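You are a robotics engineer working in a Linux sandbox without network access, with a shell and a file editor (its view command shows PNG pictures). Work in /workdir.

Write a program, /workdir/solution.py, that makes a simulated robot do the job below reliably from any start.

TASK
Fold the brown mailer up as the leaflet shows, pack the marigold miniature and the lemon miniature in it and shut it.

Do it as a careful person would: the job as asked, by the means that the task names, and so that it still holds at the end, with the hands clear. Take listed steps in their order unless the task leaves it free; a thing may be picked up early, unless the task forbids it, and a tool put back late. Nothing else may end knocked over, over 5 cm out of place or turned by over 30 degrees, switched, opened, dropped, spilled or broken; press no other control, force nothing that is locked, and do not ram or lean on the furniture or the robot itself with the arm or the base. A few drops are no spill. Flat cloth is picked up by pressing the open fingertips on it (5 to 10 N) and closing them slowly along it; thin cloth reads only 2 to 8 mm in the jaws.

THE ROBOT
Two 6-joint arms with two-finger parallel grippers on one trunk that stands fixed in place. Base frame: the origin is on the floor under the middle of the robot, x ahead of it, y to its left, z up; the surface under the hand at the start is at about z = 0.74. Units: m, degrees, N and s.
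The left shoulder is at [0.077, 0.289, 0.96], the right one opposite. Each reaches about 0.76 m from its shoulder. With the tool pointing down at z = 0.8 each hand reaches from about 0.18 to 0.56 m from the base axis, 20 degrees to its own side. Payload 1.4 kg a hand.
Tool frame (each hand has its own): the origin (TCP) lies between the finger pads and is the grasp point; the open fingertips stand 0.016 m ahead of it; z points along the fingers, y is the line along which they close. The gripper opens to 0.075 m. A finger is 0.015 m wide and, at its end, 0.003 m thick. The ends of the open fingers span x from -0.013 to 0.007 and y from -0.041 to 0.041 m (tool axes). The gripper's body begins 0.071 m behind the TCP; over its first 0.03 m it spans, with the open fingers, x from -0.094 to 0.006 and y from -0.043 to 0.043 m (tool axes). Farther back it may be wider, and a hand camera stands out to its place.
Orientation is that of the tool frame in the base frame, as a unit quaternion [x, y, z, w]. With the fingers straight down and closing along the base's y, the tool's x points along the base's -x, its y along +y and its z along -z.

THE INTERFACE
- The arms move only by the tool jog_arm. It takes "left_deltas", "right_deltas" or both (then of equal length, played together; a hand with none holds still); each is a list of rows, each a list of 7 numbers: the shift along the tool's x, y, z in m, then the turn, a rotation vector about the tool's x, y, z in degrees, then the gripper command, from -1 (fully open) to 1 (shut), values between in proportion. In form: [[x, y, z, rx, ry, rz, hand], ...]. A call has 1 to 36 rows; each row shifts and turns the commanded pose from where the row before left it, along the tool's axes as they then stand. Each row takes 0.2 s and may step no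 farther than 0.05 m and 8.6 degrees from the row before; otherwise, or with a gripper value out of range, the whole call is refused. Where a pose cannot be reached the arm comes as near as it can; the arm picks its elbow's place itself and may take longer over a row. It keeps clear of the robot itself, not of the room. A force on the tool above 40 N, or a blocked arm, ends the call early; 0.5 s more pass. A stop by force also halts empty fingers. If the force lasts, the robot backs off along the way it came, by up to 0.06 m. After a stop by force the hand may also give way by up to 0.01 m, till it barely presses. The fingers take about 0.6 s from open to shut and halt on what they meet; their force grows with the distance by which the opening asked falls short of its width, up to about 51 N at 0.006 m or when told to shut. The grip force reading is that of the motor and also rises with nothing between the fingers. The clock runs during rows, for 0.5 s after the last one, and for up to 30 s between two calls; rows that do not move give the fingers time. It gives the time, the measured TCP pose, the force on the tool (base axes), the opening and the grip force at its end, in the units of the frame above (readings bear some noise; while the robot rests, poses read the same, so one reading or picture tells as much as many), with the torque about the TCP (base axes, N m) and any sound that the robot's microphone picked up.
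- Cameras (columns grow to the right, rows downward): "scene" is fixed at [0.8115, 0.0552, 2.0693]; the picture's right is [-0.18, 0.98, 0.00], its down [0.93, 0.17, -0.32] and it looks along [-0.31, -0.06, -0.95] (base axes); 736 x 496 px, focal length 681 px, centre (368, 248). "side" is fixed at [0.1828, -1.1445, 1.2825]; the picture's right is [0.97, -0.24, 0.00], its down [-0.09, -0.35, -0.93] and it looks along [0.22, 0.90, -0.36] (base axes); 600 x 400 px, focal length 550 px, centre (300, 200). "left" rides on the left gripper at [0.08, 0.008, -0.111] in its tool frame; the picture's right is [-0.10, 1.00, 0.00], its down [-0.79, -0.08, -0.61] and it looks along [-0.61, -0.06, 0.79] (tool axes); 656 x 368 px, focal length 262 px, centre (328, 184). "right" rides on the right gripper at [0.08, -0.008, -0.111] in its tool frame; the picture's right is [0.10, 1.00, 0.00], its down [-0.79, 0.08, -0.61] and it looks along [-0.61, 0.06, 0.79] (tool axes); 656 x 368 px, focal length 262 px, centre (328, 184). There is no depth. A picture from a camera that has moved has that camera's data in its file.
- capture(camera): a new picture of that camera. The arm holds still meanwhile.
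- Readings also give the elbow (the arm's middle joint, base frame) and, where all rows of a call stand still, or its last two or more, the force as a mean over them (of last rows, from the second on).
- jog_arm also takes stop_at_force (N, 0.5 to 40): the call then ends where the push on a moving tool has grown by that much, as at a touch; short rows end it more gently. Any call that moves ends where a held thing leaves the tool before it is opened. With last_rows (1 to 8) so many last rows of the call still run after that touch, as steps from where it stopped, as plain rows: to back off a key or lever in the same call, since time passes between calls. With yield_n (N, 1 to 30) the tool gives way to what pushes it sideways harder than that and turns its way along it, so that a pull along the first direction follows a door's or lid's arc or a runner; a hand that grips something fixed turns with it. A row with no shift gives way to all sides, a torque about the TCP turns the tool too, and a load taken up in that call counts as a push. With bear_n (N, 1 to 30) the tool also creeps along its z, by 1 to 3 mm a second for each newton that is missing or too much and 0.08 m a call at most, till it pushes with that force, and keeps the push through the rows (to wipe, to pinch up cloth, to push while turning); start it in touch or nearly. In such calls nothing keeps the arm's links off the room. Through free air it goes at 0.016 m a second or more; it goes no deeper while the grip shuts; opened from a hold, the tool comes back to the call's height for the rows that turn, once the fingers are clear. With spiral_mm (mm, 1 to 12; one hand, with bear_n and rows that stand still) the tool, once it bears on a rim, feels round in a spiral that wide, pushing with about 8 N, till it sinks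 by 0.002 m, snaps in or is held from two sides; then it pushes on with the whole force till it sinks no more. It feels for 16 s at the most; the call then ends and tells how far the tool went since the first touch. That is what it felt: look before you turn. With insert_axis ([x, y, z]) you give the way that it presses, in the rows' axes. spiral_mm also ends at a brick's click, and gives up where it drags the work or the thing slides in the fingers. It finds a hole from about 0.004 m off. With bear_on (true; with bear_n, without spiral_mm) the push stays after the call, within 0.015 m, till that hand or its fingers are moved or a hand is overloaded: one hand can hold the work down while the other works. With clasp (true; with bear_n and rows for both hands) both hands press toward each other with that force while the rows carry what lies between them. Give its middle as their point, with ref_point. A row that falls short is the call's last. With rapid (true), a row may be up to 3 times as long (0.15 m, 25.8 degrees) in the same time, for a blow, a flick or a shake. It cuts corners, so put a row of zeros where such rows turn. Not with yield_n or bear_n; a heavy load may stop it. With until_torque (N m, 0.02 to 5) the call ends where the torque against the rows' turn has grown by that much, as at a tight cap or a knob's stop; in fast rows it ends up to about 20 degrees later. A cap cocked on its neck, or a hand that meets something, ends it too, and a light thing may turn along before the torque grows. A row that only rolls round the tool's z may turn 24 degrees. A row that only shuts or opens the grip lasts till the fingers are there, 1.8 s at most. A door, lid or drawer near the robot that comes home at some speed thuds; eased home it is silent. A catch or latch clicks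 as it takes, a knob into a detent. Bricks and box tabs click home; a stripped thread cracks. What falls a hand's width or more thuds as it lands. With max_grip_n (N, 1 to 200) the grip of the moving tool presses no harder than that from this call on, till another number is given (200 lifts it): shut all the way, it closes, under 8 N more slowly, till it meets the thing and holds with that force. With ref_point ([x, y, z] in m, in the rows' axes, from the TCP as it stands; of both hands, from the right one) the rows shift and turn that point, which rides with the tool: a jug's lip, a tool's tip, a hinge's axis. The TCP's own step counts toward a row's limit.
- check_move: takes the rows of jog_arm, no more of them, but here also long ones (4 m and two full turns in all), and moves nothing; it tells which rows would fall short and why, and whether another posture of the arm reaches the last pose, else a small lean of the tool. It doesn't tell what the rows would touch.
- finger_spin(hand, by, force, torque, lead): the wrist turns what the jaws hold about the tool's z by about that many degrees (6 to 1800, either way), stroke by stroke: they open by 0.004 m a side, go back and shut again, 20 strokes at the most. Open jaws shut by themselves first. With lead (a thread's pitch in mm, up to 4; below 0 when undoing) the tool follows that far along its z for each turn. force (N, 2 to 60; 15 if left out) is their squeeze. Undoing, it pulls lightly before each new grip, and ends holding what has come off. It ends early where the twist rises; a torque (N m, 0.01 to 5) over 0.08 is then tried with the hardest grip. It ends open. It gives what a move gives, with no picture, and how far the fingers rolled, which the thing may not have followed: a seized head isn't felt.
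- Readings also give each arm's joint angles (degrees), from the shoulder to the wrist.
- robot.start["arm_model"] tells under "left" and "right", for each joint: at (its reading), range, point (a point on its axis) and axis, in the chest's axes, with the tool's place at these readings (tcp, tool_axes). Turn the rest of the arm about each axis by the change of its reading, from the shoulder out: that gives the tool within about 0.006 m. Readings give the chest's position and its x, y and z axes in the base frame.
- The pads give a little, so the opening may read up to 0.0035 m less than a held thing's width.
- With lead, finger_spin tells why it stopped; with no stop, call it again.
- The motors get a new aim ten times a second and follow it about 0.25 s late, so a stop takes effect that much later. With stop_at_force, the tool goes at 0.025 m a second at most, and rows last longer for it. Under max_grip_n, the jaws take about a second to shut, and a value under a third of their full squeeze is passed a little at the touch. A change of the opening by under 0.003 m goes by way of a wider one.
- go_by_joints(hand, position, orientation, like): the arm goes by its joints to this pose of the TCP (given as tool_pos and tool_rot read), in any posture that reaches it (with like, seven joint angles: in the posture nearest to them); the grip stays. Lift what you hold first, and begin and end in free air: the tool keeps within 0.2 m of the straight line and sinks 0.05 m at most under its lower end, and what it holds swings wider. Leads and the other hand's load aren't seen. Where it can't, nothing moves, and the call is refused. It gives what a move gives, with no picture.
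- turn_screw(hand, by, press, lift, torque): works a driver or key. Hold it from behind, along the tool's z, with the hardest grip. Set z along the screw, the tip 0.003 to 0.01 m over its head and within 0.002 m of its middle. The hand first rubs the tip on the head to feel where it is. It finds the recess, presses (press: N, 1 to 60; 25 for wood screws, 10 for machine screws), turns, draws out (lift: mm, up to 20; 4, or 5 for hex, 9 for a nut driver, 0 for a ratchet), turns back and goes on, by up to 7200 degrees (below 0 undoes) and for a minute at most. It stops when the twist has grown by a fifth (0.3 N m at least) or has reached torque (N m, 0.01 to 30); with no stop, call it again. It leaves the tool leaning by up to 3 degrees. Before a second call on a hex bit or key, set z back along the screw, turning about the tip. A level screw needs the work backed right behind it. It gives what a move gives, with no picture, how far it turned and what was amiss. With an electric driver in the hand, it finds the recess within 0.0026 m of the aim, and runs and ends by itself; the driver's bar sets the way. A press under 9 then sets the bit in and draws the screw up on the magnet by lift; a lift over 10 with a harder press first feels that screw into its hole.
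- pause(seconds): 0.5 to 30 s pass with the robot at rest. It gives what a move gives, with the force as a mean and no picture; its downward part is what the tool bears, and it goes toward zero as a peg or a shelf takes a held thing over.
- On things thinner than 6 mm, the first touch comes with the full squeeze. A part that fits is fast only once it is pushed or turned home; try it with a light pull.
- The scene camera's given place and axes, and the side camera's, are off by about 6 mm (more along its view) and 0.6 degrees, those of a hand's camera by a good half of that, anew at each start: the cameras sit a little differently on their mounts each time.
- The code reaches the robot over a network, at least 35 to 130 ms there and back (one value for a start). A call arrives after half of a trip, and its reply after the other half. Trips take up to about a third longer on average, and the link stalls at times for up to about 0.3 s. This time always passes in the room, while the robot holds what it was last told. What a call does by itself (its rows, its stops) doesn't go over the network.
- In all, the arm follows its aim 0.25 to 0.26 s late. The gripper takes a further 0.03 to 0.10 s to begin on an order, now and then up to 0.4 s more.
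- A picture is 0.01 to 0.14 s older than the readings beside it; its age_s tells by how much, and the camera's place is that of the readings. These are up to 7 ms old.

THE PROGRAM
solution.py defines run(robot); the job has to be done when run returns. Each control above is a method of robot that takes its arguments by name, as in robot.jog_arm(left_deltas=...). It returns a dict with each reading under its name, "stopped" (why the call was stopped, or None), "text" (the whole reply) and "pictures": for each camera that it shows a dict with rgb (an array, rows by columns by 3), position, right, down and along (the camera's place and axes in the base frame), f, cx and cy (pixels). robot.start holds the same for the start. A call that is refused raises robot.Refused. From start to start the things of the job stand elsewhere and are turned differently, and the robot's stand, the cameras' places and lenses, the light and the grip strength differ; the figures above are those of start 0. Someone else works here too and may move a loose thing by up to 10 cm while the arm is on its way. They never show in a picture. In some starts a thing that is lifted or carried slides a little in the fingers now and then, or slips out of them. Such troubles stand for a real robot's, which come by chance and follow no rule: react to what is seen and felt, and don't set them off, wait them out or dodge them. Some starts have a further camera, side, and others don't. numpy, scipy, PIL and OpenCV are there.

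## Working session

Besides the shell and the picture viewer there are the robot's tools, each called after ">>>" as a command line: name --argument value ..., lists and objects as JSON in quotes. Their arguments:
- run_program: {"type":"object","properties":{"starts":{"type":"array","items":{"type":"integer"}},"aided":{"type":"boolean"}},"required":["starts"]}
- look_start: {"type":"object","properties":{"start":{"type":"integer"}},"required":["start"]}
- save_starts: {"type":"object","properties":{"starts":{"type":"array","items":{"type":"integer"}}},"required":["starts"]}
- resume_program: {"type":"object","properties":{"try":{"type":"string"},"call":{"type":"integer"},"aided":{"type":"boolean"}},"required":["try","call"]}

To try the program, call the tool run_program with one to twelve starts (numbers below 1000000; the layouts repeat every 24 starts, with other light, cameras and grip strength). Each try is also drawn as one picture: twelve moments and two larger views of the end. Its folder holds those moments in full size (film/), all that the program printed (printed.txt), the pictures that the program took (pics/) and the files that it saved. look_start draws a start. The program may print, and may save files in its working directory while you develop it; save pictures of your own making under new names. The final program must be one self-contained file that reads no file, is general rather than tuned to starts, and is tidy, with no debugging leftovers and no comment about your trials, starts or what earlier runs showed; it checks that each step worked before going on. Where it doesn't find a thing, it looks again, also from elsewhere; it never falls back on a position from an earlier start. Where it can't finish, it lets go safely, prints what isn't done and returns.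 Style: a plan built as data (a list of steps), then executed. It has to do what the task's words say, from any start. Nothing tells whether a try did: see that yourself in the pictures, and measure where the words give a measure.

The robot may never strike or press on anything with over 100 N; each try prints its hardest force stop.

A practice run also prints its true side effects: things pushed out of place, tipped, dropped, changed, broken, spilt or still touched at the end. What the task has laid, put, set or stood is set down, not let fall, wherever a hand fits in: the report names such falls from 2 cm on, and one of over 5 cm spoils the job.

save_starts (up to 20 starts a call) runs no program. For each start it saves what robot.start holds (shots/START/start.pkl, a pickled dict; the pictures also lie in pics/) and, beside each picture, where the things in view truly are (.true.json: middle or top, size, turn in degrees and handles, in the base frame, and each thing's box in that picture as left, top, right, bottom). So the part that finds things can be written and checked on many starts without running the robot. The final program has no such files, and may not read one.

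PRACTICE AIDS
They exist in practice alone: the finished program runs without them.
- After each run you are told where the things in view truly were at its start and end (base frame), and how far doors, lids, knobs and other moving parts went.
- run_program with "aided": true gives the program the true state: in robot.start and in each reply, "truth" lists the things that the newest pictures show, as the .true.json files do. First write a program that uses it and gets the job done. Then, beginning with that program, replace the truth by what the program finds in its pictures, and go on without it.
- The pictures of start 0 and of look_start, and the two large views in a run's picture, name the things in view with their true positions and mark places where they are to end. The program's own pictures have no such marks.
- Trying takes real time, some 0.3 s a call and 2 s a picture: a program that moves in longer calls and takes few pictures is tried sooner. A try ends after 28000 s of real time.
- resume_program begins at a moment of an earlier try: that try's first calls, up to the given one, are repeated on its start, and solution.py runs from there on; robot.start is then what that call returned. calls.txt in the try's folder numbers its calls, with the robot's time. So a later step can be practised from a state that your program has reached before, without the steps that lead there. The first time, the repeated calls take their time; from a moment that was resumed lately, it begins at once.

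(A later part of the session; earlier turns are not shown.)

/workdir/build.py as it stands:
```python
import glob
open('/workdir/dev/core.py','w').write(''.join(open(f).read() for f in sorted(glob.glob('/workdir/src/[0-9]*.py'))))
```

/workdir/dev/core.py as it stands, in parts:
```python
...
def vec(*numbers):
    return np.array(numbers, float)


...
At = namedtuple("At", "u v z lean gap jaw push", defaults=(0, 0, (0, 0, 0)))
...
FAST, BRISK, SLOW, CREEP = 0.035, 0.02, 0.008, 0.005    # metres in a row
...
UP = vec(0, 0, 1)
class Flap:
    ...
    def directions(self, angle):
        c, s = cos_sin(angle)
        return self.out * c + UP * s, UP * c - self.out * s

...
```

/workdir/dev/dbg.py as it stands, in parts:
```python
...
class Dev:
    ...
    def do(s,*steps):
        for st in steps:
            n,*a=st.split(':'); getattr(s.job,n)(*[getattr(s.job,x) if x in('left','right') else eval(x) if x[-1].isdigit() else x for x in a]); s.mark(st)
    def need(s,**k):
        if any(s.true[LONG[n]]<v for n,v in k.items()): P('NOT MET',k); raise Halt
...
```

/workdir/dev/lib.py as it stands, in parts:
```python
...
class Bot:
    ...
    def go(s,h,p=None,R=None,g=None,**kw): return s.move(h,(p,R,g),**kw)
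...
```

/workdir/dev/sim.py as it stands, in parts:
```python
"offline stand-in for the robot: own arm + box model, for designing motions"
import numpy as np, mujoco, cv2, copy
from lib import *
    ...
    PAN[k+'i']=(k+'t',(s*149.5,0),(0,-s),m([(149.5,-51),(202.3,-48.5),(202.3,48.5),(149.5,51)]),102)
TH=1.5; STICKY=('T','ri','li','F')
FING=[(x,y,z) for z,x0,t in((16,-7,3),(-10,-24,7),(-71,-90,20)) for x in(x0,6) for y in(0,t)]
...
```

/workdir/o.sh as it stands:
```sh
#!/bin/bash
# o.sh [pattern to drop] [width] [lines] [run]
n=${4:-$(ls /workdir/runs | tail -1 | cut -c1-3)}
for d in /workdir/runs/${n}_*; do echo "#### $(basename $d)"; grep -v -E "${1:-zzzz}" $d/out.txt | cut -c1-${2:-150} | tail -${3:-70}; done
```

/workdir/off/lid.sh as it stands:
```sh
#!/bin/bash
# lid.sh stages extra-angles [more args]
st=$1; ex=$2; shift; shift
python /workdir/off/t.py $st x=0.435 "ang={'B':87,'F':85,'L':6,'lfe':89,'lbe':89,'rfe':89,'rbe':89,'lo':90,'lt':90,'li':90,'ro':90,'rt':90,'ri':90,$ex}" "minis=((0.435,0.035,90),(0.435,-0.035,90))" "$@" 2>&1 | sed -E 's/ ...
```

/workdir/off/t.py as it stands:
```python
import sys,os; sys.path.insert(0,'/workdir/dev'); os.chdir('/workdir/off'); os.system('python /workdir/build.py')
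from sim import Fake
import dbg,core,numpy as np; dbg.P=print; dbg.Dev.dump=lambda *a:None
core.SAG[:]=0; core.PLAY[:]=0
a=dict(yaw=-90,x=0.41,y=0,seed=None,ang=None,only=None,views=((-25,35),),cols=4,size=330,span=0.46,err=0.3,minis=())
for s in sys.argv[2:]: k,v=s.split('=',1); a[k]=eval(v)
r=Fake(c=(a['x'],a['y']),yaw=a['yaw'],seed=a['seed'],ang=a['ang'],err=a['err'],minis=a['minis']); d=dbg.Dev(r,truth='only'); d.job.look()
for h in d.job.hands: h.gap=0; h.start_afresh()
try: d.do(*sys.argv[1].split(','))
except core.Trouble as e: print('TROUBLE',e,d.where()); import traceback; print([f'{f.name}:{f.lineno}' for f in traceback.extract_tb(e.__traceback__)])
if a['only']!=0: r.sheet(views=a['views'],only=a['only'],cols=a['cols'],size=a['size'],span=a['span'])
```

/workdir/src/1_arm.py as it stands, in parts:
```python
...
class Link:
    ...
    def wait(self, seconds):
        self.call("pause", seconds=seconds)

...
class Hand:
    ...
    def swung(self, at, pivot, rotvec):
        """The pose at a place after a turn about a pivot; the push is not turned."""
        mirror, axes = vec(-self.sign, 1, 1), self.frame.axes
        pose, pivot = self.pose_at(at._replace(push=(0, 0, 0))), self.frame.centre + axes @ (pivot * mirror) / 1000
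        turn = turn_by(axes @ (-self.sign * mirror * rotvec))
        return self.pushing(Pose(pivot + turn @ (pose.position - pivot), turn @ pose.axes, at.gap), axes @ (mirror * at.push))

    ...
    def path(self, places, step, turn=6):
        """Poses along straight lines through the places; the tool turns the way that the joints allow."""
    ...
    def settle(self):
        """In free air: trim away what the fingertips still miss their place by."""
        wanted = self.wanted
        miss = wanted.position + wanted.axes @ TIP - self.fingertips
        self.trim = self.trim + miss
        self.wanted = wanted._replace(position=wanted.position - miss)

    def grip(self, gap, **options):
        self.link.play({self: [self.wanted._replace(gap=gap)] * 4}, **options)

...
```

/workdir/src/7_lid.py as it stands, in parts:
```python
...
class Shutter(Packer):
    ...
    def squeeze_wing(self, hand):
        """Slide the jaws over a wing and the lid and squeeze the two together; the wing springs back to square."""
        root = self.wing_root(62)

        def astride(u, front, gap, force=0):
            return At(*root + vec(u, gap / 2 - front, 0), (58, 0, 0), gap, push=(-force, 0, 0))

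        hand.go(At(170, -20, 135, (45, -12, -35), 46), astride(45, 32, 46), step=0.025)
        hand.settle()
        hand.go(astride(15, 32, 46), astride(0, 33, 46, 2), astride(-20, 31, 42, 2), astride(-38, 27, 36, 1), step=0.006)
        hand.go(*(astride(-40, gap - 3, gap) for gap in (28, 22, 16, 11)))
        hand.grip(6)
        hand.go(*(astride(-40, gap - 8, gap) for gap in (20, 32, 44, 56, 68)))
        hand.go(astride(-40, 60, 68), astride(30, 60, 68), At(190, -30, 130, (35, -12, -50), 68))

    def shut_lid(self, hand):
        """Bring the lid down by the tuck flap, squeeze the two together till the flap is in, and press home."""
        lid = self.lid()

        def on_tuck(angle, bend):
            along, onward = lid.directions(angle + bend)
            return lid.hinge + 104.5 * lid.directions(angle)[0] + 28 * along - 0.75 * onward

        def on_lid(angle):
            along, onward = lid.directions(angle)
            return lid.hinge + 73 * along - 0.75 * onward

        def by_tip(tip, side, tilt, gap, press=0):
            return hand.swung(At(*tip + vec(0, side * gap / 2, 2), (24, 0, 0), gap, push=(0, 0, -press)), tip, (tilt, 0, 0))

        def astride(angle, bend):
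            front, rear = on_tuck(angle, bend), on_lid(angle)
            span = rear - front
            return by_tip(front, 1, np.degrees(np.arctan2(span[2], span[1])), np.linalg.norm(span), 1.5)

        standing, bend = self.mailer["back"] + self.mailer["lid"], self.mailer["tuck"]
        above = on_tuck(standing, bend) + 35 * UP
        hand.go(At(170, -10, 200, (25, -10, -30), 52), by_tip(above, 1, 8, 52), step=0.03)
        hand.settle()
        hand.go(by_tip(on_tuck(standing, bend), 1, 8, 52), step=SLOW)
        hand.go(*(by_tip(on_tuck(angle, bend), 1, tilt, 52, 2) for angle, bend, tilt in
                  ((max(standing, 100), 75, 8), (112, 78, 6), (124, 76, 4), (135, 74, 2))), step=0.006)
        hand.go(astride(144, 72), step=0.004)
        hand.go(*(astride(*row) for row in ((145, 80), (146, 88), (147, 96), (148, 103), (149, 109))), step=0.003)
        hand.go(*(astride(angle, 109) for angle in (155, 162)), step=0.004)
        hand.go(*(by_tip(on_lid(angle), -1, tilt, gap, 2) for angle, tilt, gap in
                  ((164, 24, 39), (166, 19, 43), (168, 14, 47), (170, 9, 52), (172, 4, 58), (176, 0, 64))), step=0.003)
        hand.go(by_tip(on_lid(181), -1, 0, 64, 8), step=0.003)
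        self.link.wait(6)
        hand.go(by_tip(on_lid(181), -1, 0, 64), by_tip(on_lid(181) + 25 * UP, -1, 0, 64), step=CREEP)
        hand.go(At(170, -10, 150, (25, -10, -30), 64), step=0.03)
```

View /workdir/v/a.jpg

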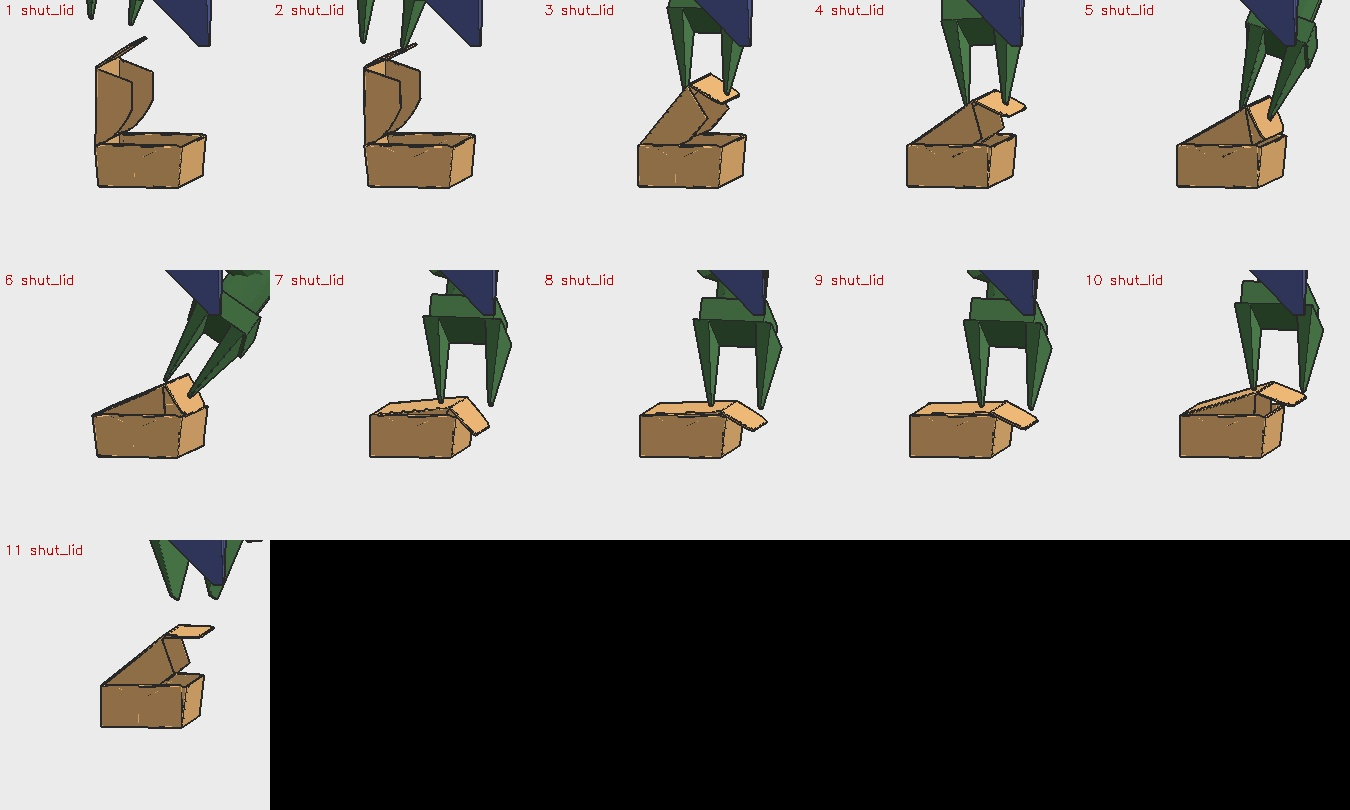

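```bash
cd /workdir && sed -i "s/STICKY=('T','ri','li','F')/STICKY=('T','ri','li','F','L')/; s/friction=\"{1.6 if n in STICKY else mu}\"/friction=\"{(float(os.environ.get('MU',1.1)) if n in 'TL' else 1.6) if n in STICKY else mu}\"/; s/^import numpy as np, mujoco/import os, numpy as np, mujoco/" dev/sim.py && python - <<'E'
p='src/7_lid.py'; s=open(p).read()
a=s.index("    def shut_lid")
s=s[:a]+'''    def shut_lid(self, hand):
        """Bring the lid down by the tuck flap, squeeze the two together till the flap is in, and press home."""
        lid = self.lid()

        def on_tuck(angle, bend):
            along, onward = lid.directions(angle + bend)
            return lid.hinge + 104.5 * lid.directions(angle)[0] + 32 * along - 0.75 * onward

        def on_lid(angle):
            along, onward = lid.directions(angle)
            return lid.hinge + 64 * along - 0.75 * onward

        def by_tip(tip, side, tilt, gap, press=0, shove=0):
            return hand.swung(At(*tip + vec(0, side * gap / 2, 2), (24, 0, 0), gap, push=(0, shove, -press)), tip, (tilt, 0, 0))

        def astride(angle, bend):
            front, rear = on_tuck(angle, bend), on_lid(angle)
            span = rear - front
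            return by_tip(front, 1, np.degrees(np.arctan2(span[2], span[1])), np.linalg.norm(span), 2)

        standing, bend = self.mailer["back"] + self.mailer["lid"], self.mailer["tuck"]
        start = on_tuck(standing, bend)
        hand.go(At(170, -10, 200, (25, -10, -30), 66), by_tip(start + 25 * UP, 1, 14, 66), step=0.03)
        hand.settle()
        hand.go(by_tip(start, 1, 14, 66), step=SLOW)
        hand.go(*(by_tip(on_tuck(angle, bend), 1, tilt, 66, 2.5, 0.5) for angle, bend, tilt in
                  ((max(standing, 98), 78, 10), (110, 84, 6), (122, 85, 2), (132, 85, -4), (139, 85, -4))), step=0.006)
        hand.go(*(astride(*row) for row in ((140, 85), (141, 93), (142, 100), (143, 107), (144, 113), (145, 119), (146, 124))), step=0.003)
        hand.go(*(astride(angle, 124) for angle in (153, 160)), step=0.004)
        hand.go(*(by_tip(on_lid(angle), -1, tilt, gap, 3) for angle, tilt, gap in
                  ((162, 23, 40), (164, 18, 45), (166, 13, 51), (168, 8, 57), (170, 3, 63), (175, -4, 68))), step=0.003)
        hand.go(by_tip(on_lid(181), -1, -6, 68, 8), step=0.003)
        self.link.wait(6)
        hand.go(by_tip(on_lid(181), -1, -6, 68), by_tip(on_lid(181) + 25 * UP, -1, -6, 68), step=CREEP)
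        hand.go(At(170, -10, 150, (25, -10, -30), 68), step=0.03)
'''
open(p,'w').write(s)
E
MU=0.8 off/lid.sh shut_lid:right "'lw':92,'rw':92,'T':55" only=0;  off/lid.sh shut_lid:right "'lw':92,'rw':92,'T':55" "views=((88,3),)" cols=5 size=270 span=0.3
```

```text
[1 5s] shut_lid: F=85 B=85 L=6 T=55 lw=92 rw=92 r(0 56 211.4) F(7 -10 -4) o66.0   | gap120 lim(15, 'l', -9, 3, 103, 73, 90, -9)
[2 6s] shut_lid:  r(-1 58 188.8) F(-5 8 4) o66.0  r.f:T=1 | gap120 lim(29, 'r')
[3 11s] shut_lid: B=91 L=49 T=82 r(-4 -17 102.3) F(-5 7 3) o66.1  r.f:T=4 | gap120 lim(32, 'r')
[4 13s] shut_lid: L=56 T=117 box(-3 5 -0 t0) r(-6 -17 89.7) F(-5 3 2) o36.8  r.f:T=6 r.f:L=8 | gap120 lim(37, 'r')
[5 15s] shut_lid: L=70 box(-3 6 0 t0) r(-6 -23 71.0) F(-5 4 0) o36.7  r.f:L=6 r.f:T=6 | gap120 lim(57, 'r')
[6 17s] shut_lid: B=83 L=80 T=87 box(-9 13 1 t0) r(-16 -24 76.8) F(1 -4 13) o68.0  r.f:L=14 r.f:T=4 | gap120 lim(46, 'r')
[7 18s] shut_lid: L=83 box(-18 14 1 t0) r(-26 -23 74.8) F(-2 -4 18) o67.9  r.f:L=23 | gap120 lim(44, 'r')
[8 24s] shut_lid wait: L=87 box(-24 13 0 t0)  r.f:L=18 | gap9  lim(999,)
[9 26s] shut_lid:  box(-21 11 0 t0) r(-3 -43 86.1) F(-1 0 -3) o68.0  r.f:L=11 | gap120 lim(40, 'r')
[10 28s] shut_lid:  box(-21 11 0 t0) r(169 -10 150.2) F(-2 6 -0) o68.0   | gap120 lim(42, 'r')
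== [10] shut_lid:right (0.446 0.021 -90) F=83 B=83 L=87 T=86 lw=92 rw=94  real 12s
[1 5s] shut_lid: F=85 B=85 L=6 T=55 lw=92 rw=92 r(0 56 211.4) F(7 -10 -4) o66.0   | gap120 lim(15, 'l', -9, 3, 103, 73, 90, -9)
[2 6s] shut_lid: T=61 r(-2 58 189.8) F(-5 7 4) o66.0  r.f:T=2 | gap120 lim(29, 'r')
[3 11s] shut_lid: B=91 L=45 T=87 r(-3 -16 102.1) F(-5 8 2) o66.1  r.f:T=4 | gap120 lim(32, 'r')
[4 13s] shut_lid: L=52 T=128 r(-3 -14 89.2) F(-4 6 1) o36.8  r.f:T=5 r.f:L=5 | gap120 lim(37, 'r')
[5 15s] shut_lid: L=66 box(-2 1 0 t0) r(-4 -20 71.9) F(-4 4 1) o36.7  r.f:L=7 r.f:T=5 | gap120 lim(57, 'r')
[6 17s] shut_lid: B=83 L=78 T=87 box(-14 10 1 t0) r(-17 -21 77.2) F(1 -3 12) o68.0  r.f:L=14 r.f:T=4 | gap120 lim(46, 'r')
[7 18s] shut_lid:  box(-27 12 1 t0) r(-29 -19 77.1) F(-3 -0 20) o67.9  r.f:L=27 | gap120 lim(44, 'r')
[8 24s] shut_lid wait: L=81 box(-41 11 0 t0)  r.f:L=22 | gap9  lim(999,)
[9 26s] shut_lid:  box(-12 0 -2 t0) r(-3 -43 86.1) F(-1 0 -3) o68.0  r.f:L=14 | gap120 lim(40, 'r')
[10 28s] shut_lid:  box(-12 1 -2 t0) r(169 -10 150.2) F(-2 6 -0) o68.0   | gap120 lim(42, 'r')
== [10] shut_lid:right (0.435 0.012 -92) F=83 B=83 L=80 T=87 lw=92 rw=92  real 10s
```

View /workdir/v/a.jpg

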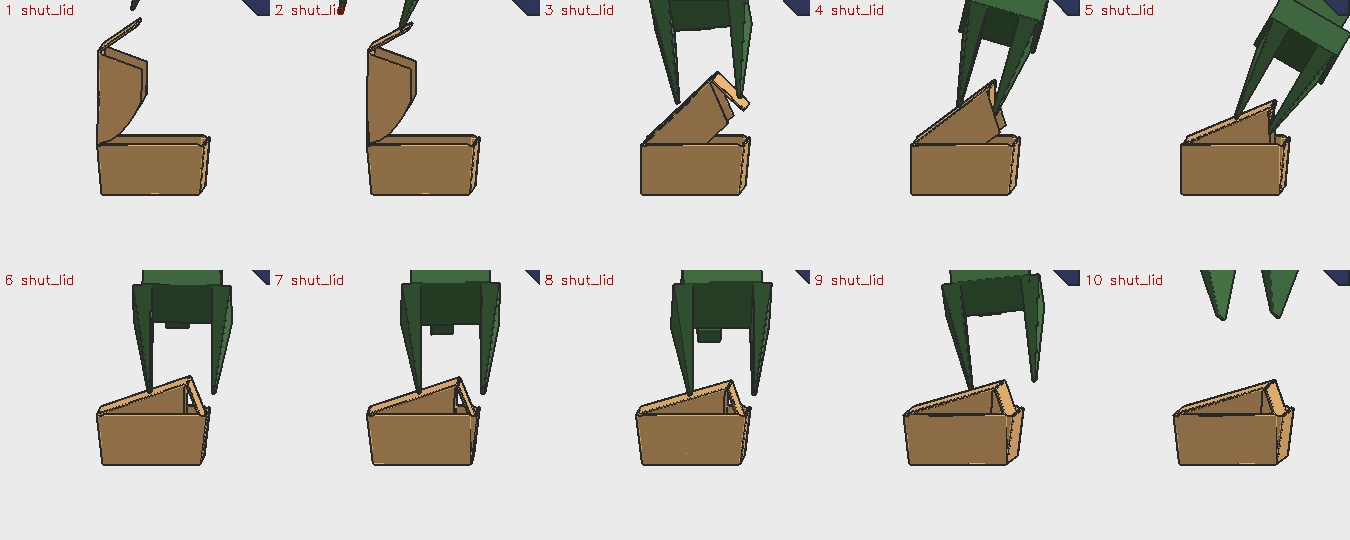

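```bash
cd /workdir && python build.py; cat > solution.py <<'E'
import sys; sys.path.insert(0,'/workdir/dev')
from dbg import *
@guard
def run(robot):
    d=Dev(robot,('068_start4',273),truth='only'); j=d.job
    d.do('pack:lemon','look','pinch_wall:right','twist_wing:left','squeeze_wing:left','leave_wall:right','look','pinch_wall:left','twist_wing:right','squeeze_wing:right','look','crease_tuck:right','leave_wall:left','look')
    d.need(lw=75,rw=75,T=40)
    d.do('shut_lid:right'); j.link.wait(5); d.do('look')
E
```

```text
(no output)
```

>>> resume_program --try "068_start4" --call 273 --aided true

```text
start 4: the program ran to its end; ended at 747 s after 91 calls; force stops 0; side effects: none; picture: runs/069_start4/film.png
truly, at the start (base frame, m): brown mailer middle [0.454, 0.009, 0.741], turned -48.0 degrees; marigold miniature middle [0.494, 0.405, 0.748], turned 73.0 degrees; brown mailer inside top [0.457, 0.012, 0.742], turned -48.0 degrees; lemon miniature middle [0.462, -0.319, 0.748], turned -31.0 degrees; brown mailer front wall middle [0.394, -0.045, 0.741], turned to 0.0 degrees (shut 90.0, open 0.0); brown mailer left front ear middle [0.32, 0.038, 0.741], turned to -0.0 degrees (shut 90.0, open 0.0); brown mailer right front ear middle [0.47, -0.127, 0.741], turned to -0.0 degrees (shut 90.0, open 0.0); brown mailer left inner wall middle [0.335, 0.139, 0.741], turned to 0.0 degrees (shut 90.0, open 0.0); brown mailer left wall top middle [0.354, 0.118, 0.741], turned to 0.0 degrees (shut 90.0, open 0.0); brown mailer left outer wall middle [0.374, 0.096, 0.741], turned to -0.0 degrees (shut 90.0, open 0.0); brown mailer left back ear middle [0.437, 0.145, 0.741], turned to 0.0 degrees (shut 90.0, open 0.0); brown mailer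 right outer wall middle [0.533, -0.078, 0.741], turned to -0.0 degrees (shut 90.0, open 0.0); brown mailer right wall top middle [0.553, -0.1, 0.741], turned to 0.0 degrees (shut 90.0, open 0.0); brown mailer right inner wall middle [0.572, -0.121, 0.741], turned to 0.0 degrees (shut 90.0, open 0.0); brown mailer back wall middle [0.513, 0.063, 0.741], turned to -0.0 degrees (shut 90.0, open 0.0); brown mailer left lid wing middle [0.504, 0.193, 0.741], turned to 0.0 degrees (shut 90.0, open 0.0)
truly, at the end (base frame, m): brown mailer middle [0.442, -0.049, 0.741], turned -80.0 degrees; marigold miniature middle [0.443, -0.008, 0.75], turned 100.0 degrees; brown mailer inside top [0.446, -0.048, 0.742], turned -80.0 degrees; lemon miniature middle [0.451, -0.081, 0.75], turned -81.0 degrees; brown mailer right lid wing middle [0.46, -0.128, 0.81], turned to 95.4 degrees (shut 90.0, open 0.0); brown mailer right wall top middle [0.458, -0.136, 0.795], turned to 89.0 degrees (shut 90.0, open 0.0); brown mailer tuck flap middle [0.395, -0.058, 0.865], turned to 13.3 degrees (shut 90.0, open 0.0); brown mailer right front ear middle [0.426, -0.142, 0.768], turned to 89.4 degrees (shut 90.0, open 0.0); brown mailer right outer wall middle [0.458, -0.139, 0.768], turned to 89.4 degrees (shut 90.0, open 0.0); brown mailer right inner wall middle [0.457, -0.134, 0.769], turned to 90.3 degrees (shut 90.0, open 0.0); brown mailer left wall top middle [0.426, 0.038, 0.795], turned to 87.5 degrees (shut 90.0, open 0.0); brown mailer left lid wing middle [0.43, 0.031, 0.81], turned to 94.4 degrees (shut 90.0, open 0.0); brown mailer left front ear middle [0.394, 0.032, 0.768], turned to 89.4 degrees (shut 90.0, open 0.0); brown mailer right back ear middle [0.49, -0.13, 0.769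], turned to 89.4 degrees (shut 90.0, open 0.0); brown mailer lid middle [0.458, -0.046, 0.825], turned to 59.9 degrees (shut 90.0, open 0.0); brown mailer left outer wall middle [0.425, 0.04, 0.768], turned to 89.5 degrees (shut 90.0, open 0.0)
truly, parts that move: brown mailer front wall turns from 90 (shut) to 0 (open) degrees: 0 at the start, 0 to 85.1 on the way, 85 at the end; brown mailer left front ear turns from 90 (shut) to 0 (open) degrees: -0 at the start, -0 to 89.5 on the way, 89.4 at the end; brown mailer right front ear turns from 90 (shut) to 0 (open) degrees: -0 at the start, -0 to 89.5 on the way, 89.4 at the end; brown mailer left inner wall turns from 90 (shut) to 0 (open) degrees: 0 at the start, 0 to 92.8 on the way, 92.7 at the end; brown mailer left wall top turns from 90 (shut) to 0 (open) degrees: 0 at the start, 0 to 87.8 on the way, 87.5 at the end; brown mailer left outer wall turns from 90 (shut) to 0 (open) degrees: -0 at the start, -0 to 89.9 on the way, 89.5 at the end; brown mailer left back ear turns from 90 (shut) to 0 (open) degrees: 0 at the start, 0 to 89.4 on the way, 89.4 at the end; brown mailer right outer wall turns from 90 (shut) to 0 (open) degrees: -0 at the start, -0 to 89.7 on the way, 89.4 at the end
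{'x': np.float64(0.44123649570725654), 'y': np.float64(-0.031637162866919394), 'yaw': np.float64(-91.5)}
```

```bash
cd /workdir && ./o.sh 'feel<' 170 100 | sed -E 's/(lfe|lbe|rfe|rbe|lo|lt|li|ro|rt|ri)=[0-9]+ //g'
```

```text
#### 069_start4
[276 561s] reach_for<pick: F=85 B=85 L=9 r(318 38 61.2) F(0 -0 3) o75.0
[278 562s] pick<pack:  r(2 -0 27.1) F(-1 0 2) o75.0
[284 567s] pick<pack:  r(-1 -4 3.1) F(2 1 -3) o75.0
[285 570s] grip<pick:  r(-1 -4 3.9) F(2 1 -1) o51.2
[286 571s] pick<pack:  r(0 -4 23.5) F(-0 1 -4) o51.2
[287 576s] pack:  r(34 -8 77.7) F(4 -4 0) o51.2
[293 582s] set_down<pack:  r(31 -1 7.8) F(-2 2 -2) o51.2
[294 583s] grip<set_down:  box(2 -1 0 t0) r(31 -1 8.5) F(4 -1 -1) o64.3
[295 585s] set_down<pack:  box(2 -1 0 t0) r(32 -16 81.8) F(1 0 -5) o64.3
[296 587s] pack:  box(2 -1 0 t0) r(7 -54 97.6) F(6 -5 -1) o75.0
[298 590s] pack: L=5 box(2 -1 0 t0) r(169 -51 101.3) F(-4 3 -2) o64.0
== [298] pack:lemon (0.432 0.000 -91) F=85 B=87 L=5 m(-38 9 10 y-178 t0) l(33 5 10 y1 t0) real 56s
== [299] look (0.432 0.000 -91) F=85 B=87 L=5 m(-38 9 10 y-178 t0) l(33 5 10 y1 t0) real 57s
[300 591s] pinch_wall:  r(83 -40 77.7) F(4 -4 0) o28.0
[301 593s] pinch_wall:  r(92 -29 30.7) F(-1 -2 3) o28.0
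[302 595s] grip<pinch_wall: L=9 box(3 -1 1 t0) r(91 -27 30.6) F(-4 -0 5) o5.7
[303 596s] pinch_wall:  box(3 -1 1 t0) r(91 -27 30.3) F(2 -2 6) o5.7
== [303] pinch_wall:right (0.431 -0.003 -90) F=85 B=85 L=9 m(-38 9 10 y-179 t0) l(34 4 10 y0 t0) real 68s
[304 600s] twist_wing:  box(3 -1 1 t0) l(166 53 141.7) F(-1 -7 -0) o44.0
[305 602s] twist_wing:  box(3 -1 1 t0) l(101 56 113.3) F(2 0 4) o44.0
[306 603s] grip<twist_wing: L=5 box(3 -1 1 t0) l(102 58 112.6) F(-1 -2 2) o1.1
[307 609s] twist_wing: lw=119 box(4 0 1 t0) l(67 40 114.0) F(5 -4 -0) o1.1
[308 612s] twist_wing wait:  box(4 0 1 t0)
[309 615s] twist_wing: lw=74 box(2 -1 1 t0) l(88 37 113.2) F(-4 4 1) o1.1
[310 616s] grip<twist_wing: lw=67 box(2 -1 1 t0) l(87 37 112.9) F(-1 -0 -0) o30.1
[311 618s] twist_wing: L=2 box(2 -1 1 t0) l(97 -11 138.3) F(-3 5 -1) o30.1
== [311] twist_wing:left (0.431 -0.002 -90) F=85 B=87 L=2 lw=67 m(-38 9 10 y-179 t0) l(34 5 10 y0 t0) real
[312 622s] squeeze_wing: L=5 box(2 -1 1 t0) l(127 47 115.4) F(-2 -7 2) o46.1
[313 625s] squeeze_wing: lw=132 box(2 -1 1 t0) l(43 43 118.3) F(2 -5 1) o36.1
[314 627s] squeeze_wing: L=8 lw=170 box(2 -1 1 t0) l(43 52 118.2) F(1 -8 2) o10.4
[315 628s] grip<squeeze_wing: lw=172 box(2 -1 1 t0) l(43 54 118.5) F(-0 -7 1) o6.3
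[316 630s] squeeze_wing: lw=95 box(2 -1 1 t0) l(42 27 116.6) F(1 7 -2) o68.0
[317 633s] squeeze_wing:  box(2 -1 1 t0) l(189 -35 130.6) F(1 6 -1) o68.0
== [317] squeeze_wing:left (0.431 -0.002 -90) F=85 B=85 L=7 lw=95 m(-38 9 10 y-179 t0) l(34 5 10 y0 t0) re
[318 634s] leave_wall:  box(3 0 1 t0) r(91 -27 30.5) F(-1 0 -5) o5.7
[319 636s] grip<leave_wall:  box(4 1 1 t0) r(91 -27 30.3) F(-1 -1 0) o27.9
[320 638s] leave_wall: L=0 box(4 1 1 t0) r(174 -47 101.0) F(-3 5 -1) o27.9
== [320] leave_wall:right (0.433 -0.004 -90) F=85 B=87 lw=95 m(-38 9 10 y-180 t0) l(34 4 10 y-1 t0) real 1
== [321] look (0.433 -0.004 -90) F=85 B=88 lw=95 m(-38 9 10 y-180 t0) l(34 4 10 y-1 t0) real 197s
[322 641s] pinch_wall: L=7 l(88 -45 77.6) F(2 -4 0) o28.0
[323 643s] pinch_wall:  l(92 -26 30.1) F(3 -4 2) o28.0
[324 645s] grip<pinch_wall:  box(-2 0 0 t0) l(91 -25 30.7) F(2 -4 3) o5.7
[325 645s] pinch_wall:  box(-2 0 0 t0) l(89 -26 30.3) F(1 -1 6) o5.7
== [325] pinch_wall:left (0.433 -0.002 -90) F=85 B=85 L=6 lw=94 m(-38 9 10 y-180 t0) l(34 4 10 y-1 t0) rea
[326 650s] twist_wing:  box(-2 0 0 t0) r(167 61 143.4) F(-0 -8 -1) o43.8
[327 651s] twist_wing:  box(-2 0 0 t0) r(101 57 114.1) F(1 0 3) o43.8
[328 653s] grip<twist_wing: L=5 box(-2 0 0 t0) r(101 58 114.1) F(2 0 4) o1.1
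[329 659s] twist_wing: rw=119 box(-3 1 1 t0) r(68 42 114.6) F(4 -4 -0) o1.1
[330 662s] twist_wing wait:  box(-3 1 0 t0)
[331 665s] twist_wing: rw=75 r(88 37 113.4) F(-2 2 1) o1.1
[332 666s] grip<twist_wing: L=7 rw=67 r(85 37 113.9) F(1 -0 -1) o30.1
[333 667s] twist_wing: L=4 r(98 -10 139.9) F(-1 4 -0) o30.1
== [333] twist_wing:right (0.433 -0.003 -90) F=85 B=84 L=4 lw=94 rw=67 m(-38 9 10 y-180 t0) l(34 4 10 y-1 
[334 671s] squeeze_wing:  r(126 49 116.3) F(-0 -8 0) o46.1
[335 675s] squeeze_wing: rw=136 r(42 46 117.8) F(3 -9 1) o36.1
[336 677s] squeeze_wing: L=8 rw=172 r(42 55 118.0) F(-0 -9 1) o9.0
[337 678s] grip<squeeze_wing:  r(43 56 118.3) F(-0 -8 1) o7.3
[338 680s] squeeze_wing: rw=96 r(42 31 116.4) F(1 8 -2) o68.5
[339 684s] squeeze_wing:  r(189 -31 131.4) F(-0 3 -1) o68.5
== [339] squeeze_wing:right (0.432 -0.003 -90) F=85 B=84 L=7 lw=94 rw=96 m(-38 10 10 y-180 t0) l(34 4 10 y
== [340] look (0.432 -0.003 -90) F=85 B=84 L=7 lw=94 rw=96 m(-38 10 10 y-180 t0) l(34 4 10 y-1 t0) real 33
[341 686s] crease_tuck: r(69 60 231.2) F(2 -8 -3) o44.4
[342 688s] crease_tuck: r(43 52 181.7) F(1 -0 3) o44.4
[343 690s] grip<crease_tuck:  r(42 55 180.6) F(3 -8 0) o1.1
[344 695s] crease_tuck: L=-7 T=97 r(44 63 158.2) F(0 -3 4) o1.1
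[345 699s] crease_tuck wait: 
[346 701s] crease_tuck: L=12 T=51 r(43 33 171.0) F(-2 1 -0) o1.1
[347 703s] grip<crease_tuck: L=4 r(41 32 171.0) F(-1 0 -4) o30.1
[348 707s] crease_tuck:  r(172 -12 168.8) F(-1 -5 -2) o30.1
== [348] crease_tuck:right (0.433 -0.003 -90) F=85 B=84 L=2 T=52 lw=94 rw=96 m(-38 9 10 y-179 t0) l(34 5 1
[349 708s] leave_wall:  l(88 -25 30.3) F(-4 4 -0) o5.7
[350 710s] grip<leave_wall:  box(-1 2 0 t0) l(91 -24 30.8) F(-3 3 -2) o27.9
[351 712s] leave_wall:  box(-1 2 0 t0) l(173 -47 100.6) F(-3 5 -0) o27.9
== [351] leave_wall:left (0.434 -0.002 -90) F=85 B=83 L=2 T=52 lw=94 rw=96 m(-38 9 10 y-179 t0) l(34 4 10 
== [352] look (0.434 -0.002 -90) F=85 B=83 L=2 T=52 lw=94 rw=96 m(-38 9 10 y-179 t0) l(34 4 10 y-1 t0) rea
[353 716s] shut_lid:  r(1 74 215.1) F(6 -10 -4) o66.1
[354 717s] shut_lid: T=55 r(1 79 192.3) F(-0 -1 2) o66.1
[355 722s] shut_lid: L=59 T=74 box(-0 2 1 t0) r(2 -11 100.6) F(-3 8 0) o66.1
[356 725s] shut_lid: L=76 T=66 box(-3 18 6 t0) r(5 -17 84.0) F(-4 6 -1) o35.8
[357 727s] shut_lid: L=85 T=61 box(-4 22 5 t0) r(4 -22 68.0) F(-1 2 2) o35.8
[358 729s] shut_lid: L=90 T=39 box(-5 22 3 t0) r(-1 -30 66.8) F(3 -4 3) o68.0
[359 730s] shut_lid: L=96 T=-1 box(-5 22 3 t0) r(1 -30 60.1) F(3 -6 6) o67.9
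[360 737s] shut_lid wait: T=-6 box(-5 22 3 t0)
[361 739s] shut_lid: L=81 T=12 box(-5 21 2 t0) r(-0 -35 84.3) F(-1 0 -3) o68.0
[362 741s] shut_lid: L=60 box(44 17 10 t0) r(170 -8 149.4) F(-1 6 0) o67.9
== [362] shut_lid:right (0.451 -0.046 -80) F=85 B=84 L=60 T=13 lw=94 rw=95 m(-40 8 10 y-180 t0) l(33 3 10 
[363 747s]  wait:  box(44 17 10 t0)
== [364] look (0.451 -0.046 -80) F=85 B=84 L=60 T=13 lw=94 rw=95 m(-40 8 10 y-180 t0) l(33 3 10 y-1 t0) re
```

```bash
cd /workdir && python - <<'E'
p='src/7_lid.py'; s=open(p).read()
s=s.replace('''for gap in (28, 22, 16, 11)))
        hand.grip(6)
''','''for gap in (28, 22, 16, 13)))
''')
a=s.index("    def shut_lid")
s=s[:a]+'''    def shut_lid(self, hand):
        """Press the tuck flap down, take it and the lid between the jaws, swing it in behind the front wall and press home."""
        lid = self.lid()

        def on_tuck(angle, bend):
            along, onward = lid.directions(angle + bend)
            return lid.hinge + 104.5 * lid.directions(angle)[0] + 32 * along - 0.75 * onward

        def on_lid(angle):
            along, onward = lid.directions(angle)
            return lid.hinge + 68 * along - 0.75 * onward

        def by_tip(tip, side, tilt, gap, push=(0, 0, 0)):
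            return hand.swung(At(*tip + vec(0, side * gap / 2, 2), (28, 0, 0), gap, push=push), tip, (tilt, 0, 0))

        def pressing(angle, bend, tilt, gap, force):
            along, onward = lid.directions(angle)
            return by_tip(on_tuck(angle, bend), 1, tilt, gap, 0.5 * onward - force * along)

        def astride(angle, bend, force=0):
            span = on_lid(angle) - on_tuck(angle, bend)
            return pressing(angle, bend, np.degrees(np.arctan2(span[2], span[1])), np.linalg.norm(span), force)

        standing, bend = self.mailer["back"] + self.mailer["lid"], self.mailer["tuck"]
        start = on_tuck(standing, bend)
        hand.go(At(170, -10, 200, (25, -10, -30), 62), by_tip(start + 25 * UP, 1, 12, 62), step=0.03)
        hand.settle()
        hand.go(by_tip(start, 1, 12, 62), step=SLOW)
        hand.go(*(pressing(*row) for row in ((standing + 3, 75, 6, 62, 2), (standing + 7, 90, 0, 62, 4))), step=0.004)
        hand.go(*(pressing(*row) for row in ((106, 100, -6, 62, 5), (114, 108, -10, 56, 5))), step=0.004)
        hand.go(pressing(117, 110, -12, 48, 5), pressing(118, 111, -13, 44, 5), astride(119, 112, 5), step=0.004)
        hand.go(astride(120, 117, 4), astride(121, 122, 2), astride(122, 126, 1), step=0.002)
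        hand.go(*(astride(angle, 126) for angle in (130, 138, 146)), step=0.005)
        hand.go(*(astride(angle, 126) for angle in (153, 160)), step=0.005)
        hand.go(*(by_tip(on_lid(angle), -1, tilt, gap, -2 * UP) for angle, tilt, gap in
                  ((162, 27, 37), (164, 21, 42), (166, 15, 48), (168, 9, 54), (170, 3, 60), (175, -4, 64))), step=0.003)
        hand.go(by_tip(on_lid(181), -1, -6, 64, -8 * UP), step=0.003)
        self.link.wait(6)
        hand.go(by_tip(on_lid(181), -1, -6, 64), by_tip(on_lid(181) + 25 * UP, -1, -6, 64), step=CREEP)
        hand.go(At(0, -20, 190, (28, -12, 0), 64), At(170, -10, 190, (25, -10, -30), 64))
'''
open(p,'w').write(s)
E
off/lid.sh shut_lid:right "'lw':92,'rw':92,'T':52" only=0 | head -12; cat > solution.py <<'E'
import sys; sys.path.insert(0,'/workdir/dev')
from dbg import *
@guard
def run(robot):
    d=Dev(robot,('069_start4',352),truth='only'); j=d.job
    d.do('shut_lid:right'); j.link.wait(5); d.do('look')
E
```

```text
[1 5s] shut_lid: F=85 B=85 L=6 T=52 lw=92 rw=92 r(0 56 211.3) F(6 -10 -4) o62.0   | gap120 lim(15, 'l', -9, 3, 103, 73, 90, -9)
[2 6s] shut_lid: T=58 r(-2 57 189.8) F(-5 7 4) o62.0  r.f:T=2 | gap120 lim(31, 'r')
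[3 9s] shut_lid: L=18 T=84 r(-2 32 155.0) F(5 -11 1) o62.1  r.f:T=4 | gap120 lim(24, 'r')
[4 11s] shut_lid: L=30 T=100 r(-3 13 127.2) F(1 -5 5) o56.1  r.f:T=5 | gap120 lim(16, 'r')
[5 12s] shut_lid: B=88 T=113 box(-1 3 0 t0) r(-4 8 121.1) F(-5 7 6) o40.2  r.f:T=5 r.f:L=7 | gap120 lim(17, 'r')
[6 14s] shut_lid: B=91 T=126 box(-1 3 0 t0) r(-4 6 117.4) F(-4 9 2) o33.3  r.f:L=5 r.f:T=5 | gap120 lim(26, 'r')
[7 16s] shut_lid: L=52 box(-2 3 0 t0) r(-4 -15 92.0) F(-4 4 1) o33.2  r.f:L=5 r.f:T=5 | gap120 lim(40, 'r')
[8 18s] shut_lid: L=67 box(-3 4 1 t0) r(-5 -21 73.6) F(0 -1 6) o33.2  r.f:L=6 r.f:T=5 | gap120 lim(48, 'r')
[9 20s] shut_lid: B=83 L=78 T=87 box(-14 13 1 t0) r(-17 -22 79.7) F(2 -3 13) o64.0  r.f:L=16 r.f:T=4 | gap120 lim(50, 'r')
[10 22s] shut_lid:  box(-26 14 1 t0) r(-28 -22 78.2) F(-2 -1 20) o63.9  r.f:L=25 | gap120 lim(49, 'r')
[11 28s] shut_lid wait: L=86 box(-30 12 1 t0)  r.f:L=23 | gap9  lim(999,)
[12 30s] shut_lid:  box(-13 6 0 t0) r(-3 -45 86.0) F(-1 0 -3) o64.0  r.f:L=12 | gap120 lim(45, 'r')
```

>>> resume_program --try "069_start4" --call 352 --aided true

```text
start 4: the program ran to its end; ended at 755 s after 17 calls; force stops 0; side effects: none; picture: runs/070_start4/film.png
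truly, at the start (base frame, m): brown mailer middle [0.454, 0.009, 0.741], turned -48.0 degrees; marigold miniature middle [0.494, 0.405, 0.748], turned 73.0 degrees; brown mailer inside top [0.457, 0.012, 0.742], turned -48.0 degrees; lemon miniature middle [0.462, -0.319, 0.748], turned -31.0 degrees; brown mailer front wall middle [0.394, -0.045, 0.741], turned to 0.0 degrees (shut 90.0, open 0.0); brown mailer left front ear middle [0.32, 0.038, 0.741], turned to -0.0 degrees (shut 90.0, open 0.0); brown mailer right front ear middle [0.47, -0.127, 0.741], turned to -0.0 degrees (shut 90.0, open 0.0); brown mailer left inner wall middle [0.335, 0.139, 0.741], turned to 0.0 degrees (shut 90.0, open 0.0); brown mailer left wall top middle [0.354, 0.118, 0.741], turned to 0.0 degrees (shut 90.0, open 0.0); brown mailer left outer wall middle [0.374, 0.096, 0.741], turned to -0.0 degrees (shut 90.0, open 0.0); brown mailer left back ear middle [0.437, 0.145, 0.741], turned to 0.0 degrees (shut 90.0, open 0.0); brown mailer right outer wall middle [0.533, -0.078, 0.741], turned to -0.0 degrees (shut 90.0, open 0.0); brown mailer right wall top middle [0.553, -0.1, 0.741], turned to 0.0 degrees (shut 90.0, open 0.0); brown mailer right inner wall middle [0.572, -0.121, 0.741], turned to 0.0 degrees (shut 90.0, open 0.0); brown mailer back wall middle [0.513, 0.063, 0.741], turned to -0.0 degrees (shut 90.0, open 0.0); brown mailer left lid wing middle [0.504, 0.193, 0.741], turned to 0.0 degrees (shut 90.0, open 0.0)
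truly, at the end (base frame, m): brown mailer middle [0.38, -0.017, 0.741], turned -109.0 degrees; marigold miniature middle [0.407, 0.013, 0.75], turned 71.0 degrees; brown mailer inside top [0.384, -0.019, 0.742], turned -109.0 degrees; lemon miniature middle [0.382, -0.061, 0.75], turned -109.0 degrees; brown mailer left wall top middle [0.41, 0.067, 0.795], turned to 86.5 degrees (shut 90.0, open 0.0); brown mailer left front ear middle [0.38, 0.077, 0.767], turned to 89.5 degrees (shut 90.0, open 0.0); brown mailer left lid wing middle [0.429, 0.052, 0.84], turned to 94.3 degrees (shut 90.0, open 0.0); brown mailer right lid wing middle [0.376, -0.101, 0.84], turned to 95.3 degrees (shut 90.0, open 0.0); brown mailer left outer wall middle [0.41, 0.069, 0.768], turned to 89.5 degrees (shut 90.0, open 0.0); brown mailer left inner wall middle [0.409, 0.064, 0.769], turned to 92.7 degrees (shut 90.0, open 0.0); brown mailer tuck flap middle [0.383, -0.018, 0.897], turned to 62.7 degrees (shut 90.0, open 0.0); brown mailer right wall top middle [0.351, -0.101, 0.795], turned to 88.9 degrees (shut 90.0, open 0.0); brown mailer lid middle [0.421, -0.031, 0.844], turned to 25.1 degrees (shut 90.0, open 0.0); brown mailer front wall middle [0.329, 0.0, 0.768], turned to 88.6 degrees (shut 90.0, open 0.0); brown mailer right back ear middle [0.383, -0.112, 0.769], turned to 89.6 degrees (shut 90.0, open 0.0); brown mailer right outer wall middle [0.351, -0.103, 0.768], turned to 89.5 degrees (shut 90.0, open 0.0)
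truly, parts that move: brown mailer front wall turns from 90 (shut) to 0 (open) degrees: 0 at the start, 0 to 88.6 on the way, 88.6 at the end; brown mailer left front ear turns from 90 (shut) to 0 (open) degrees: -0 at the start, -0 to 89.5 on the way, 89.5 at the end; brown mailer right front ear turns from 90 (shut) to 0 (open) degrees: -0 at the start, -0 to 89.5 on the way, 89.4 at the end; brown mailer left inner wall turns from 90 (shut) to 0 (open) degrees: 0 at the start, 0 to 92.8 on the way, 92.7 at the end; brown mailer left wall top turns from 90 (shut) to 0 (open) degrees: 0 at the start, 0 to 87.8 on the way, 86.5 at the end; brown mailer left outer wall turns from 90 (shut) to 0 (open) degrees: -0 at the start, -0 to 89.9 on the way, 89.5 at the end; brown mailer left back ear turns from 90 (shut) to 0 (open) degrees: 0 at the start, 0 to 89.6 on the way, 89.6 at the end; brown mailer right outer wall turns from 90 (shut) to 0 (open) degrees: -0 at the start, -0 to 89.7 on the way, 89.5 at the end
```

```bash
cd /workdir && ./o.sh 'feel<' 170 100 | sed -E 's/(lfe|lbe|rfe|rbe|lo|lt|li|ro|rt|ri)=[0-9]+ //g'
```

```text
#### 070_start4
[353 716s] shut_lid: F=85 B=84 T=52 lw=94 rw=96 r(1 74 213.9) F(5 -8 -2) o62.2
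[354 717s] shut_lid: L=3 T=59 r(2 75 186.4) F(-3 5 3) o62.2
[355 720s] shut_lid: L=16 T=82 r(1 51 159.0) F(5 -10 -1) o62.2
[356 723s] shut_lid: L=12 T=96 r(1 29 124.6) F(2 -5 4) o56.6
[357 724s] shut_lid: L=-4 T=118 box(1 -34 1 t1) r(-1 21 118.7) F(-1 8 5) o43.3
[358 726s] shut_lid: L=1 box(1 -34 1 t0) r(-1 12 117.5) F(-3 8 5) o43.1
   STOP: stopped in row 9 (right hand): the held thing left the tool; the commanded pose is now the measured one
[359 729s] shut_lid: L=16 T=142 box(-2 -46 1 t2) r(-2 -8 97.1) F(5 -5 1) o33.5
[360 730s] shut_lid: L=21 box(3 -57 2 t0) l(169 -48 102.4) F(2 -5 1) o27.9 r(2 -18 85.1) F(-3 5 -0) o32.6
[361 732s] shut_lid: L=46 T=139 box(3 -49 2 t7) r(2 -17 73.7) F(1 -1 8) o32.8
[362 735s] shut_lid: L=58 T=88 box(19 -62 19 t45) r(-7 -22 70.0) F(-2 4 9) o65.0
   STOP: stopped in row 4 (right hand): the held thing left the tool; the commanded pose is now the measured one
[363 736s] shut_lid: F=88 T=90 box(22 -73 14 t51) r(-9 -22 69.4) F(-3 6 4) o63.6
[364 737s] shut_lid:  box(22 -72 14 t51) l(170 -49 101.2) F(-1 1 2) o27.9 r(-6 -23 65.6) F(-2 2 17) o63.4
[365 744s] shut_lid wait:  box(23 -73 14 t52)
[366 746s] shut_lid: L=36 box(31 -96 14 t35) r(1 -41 82.5) F(-1 1 -3) o63.6
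[367 750s] shut_lid: L=25 T=63 box(12 -45 -19 t0) r(172 -9 189.1) F(1 -5 -3) o63.6
== [367] shut_lid:right (0.389 -0.014 -109) F=89 B=83 L=25 T=63 lw=94 rw=95 m(-37 16 10 y-180 t0) l(41 16 
[368 755s]  wait:  box(12 -45 -19 t0)
== [369] look (0.389 -0.014 -109) F=89 B=83 L=25 T=63 lw=94 rw=95 m(-37 16 10 y-180 t0) l(41 16 10 y0 t0) 
```

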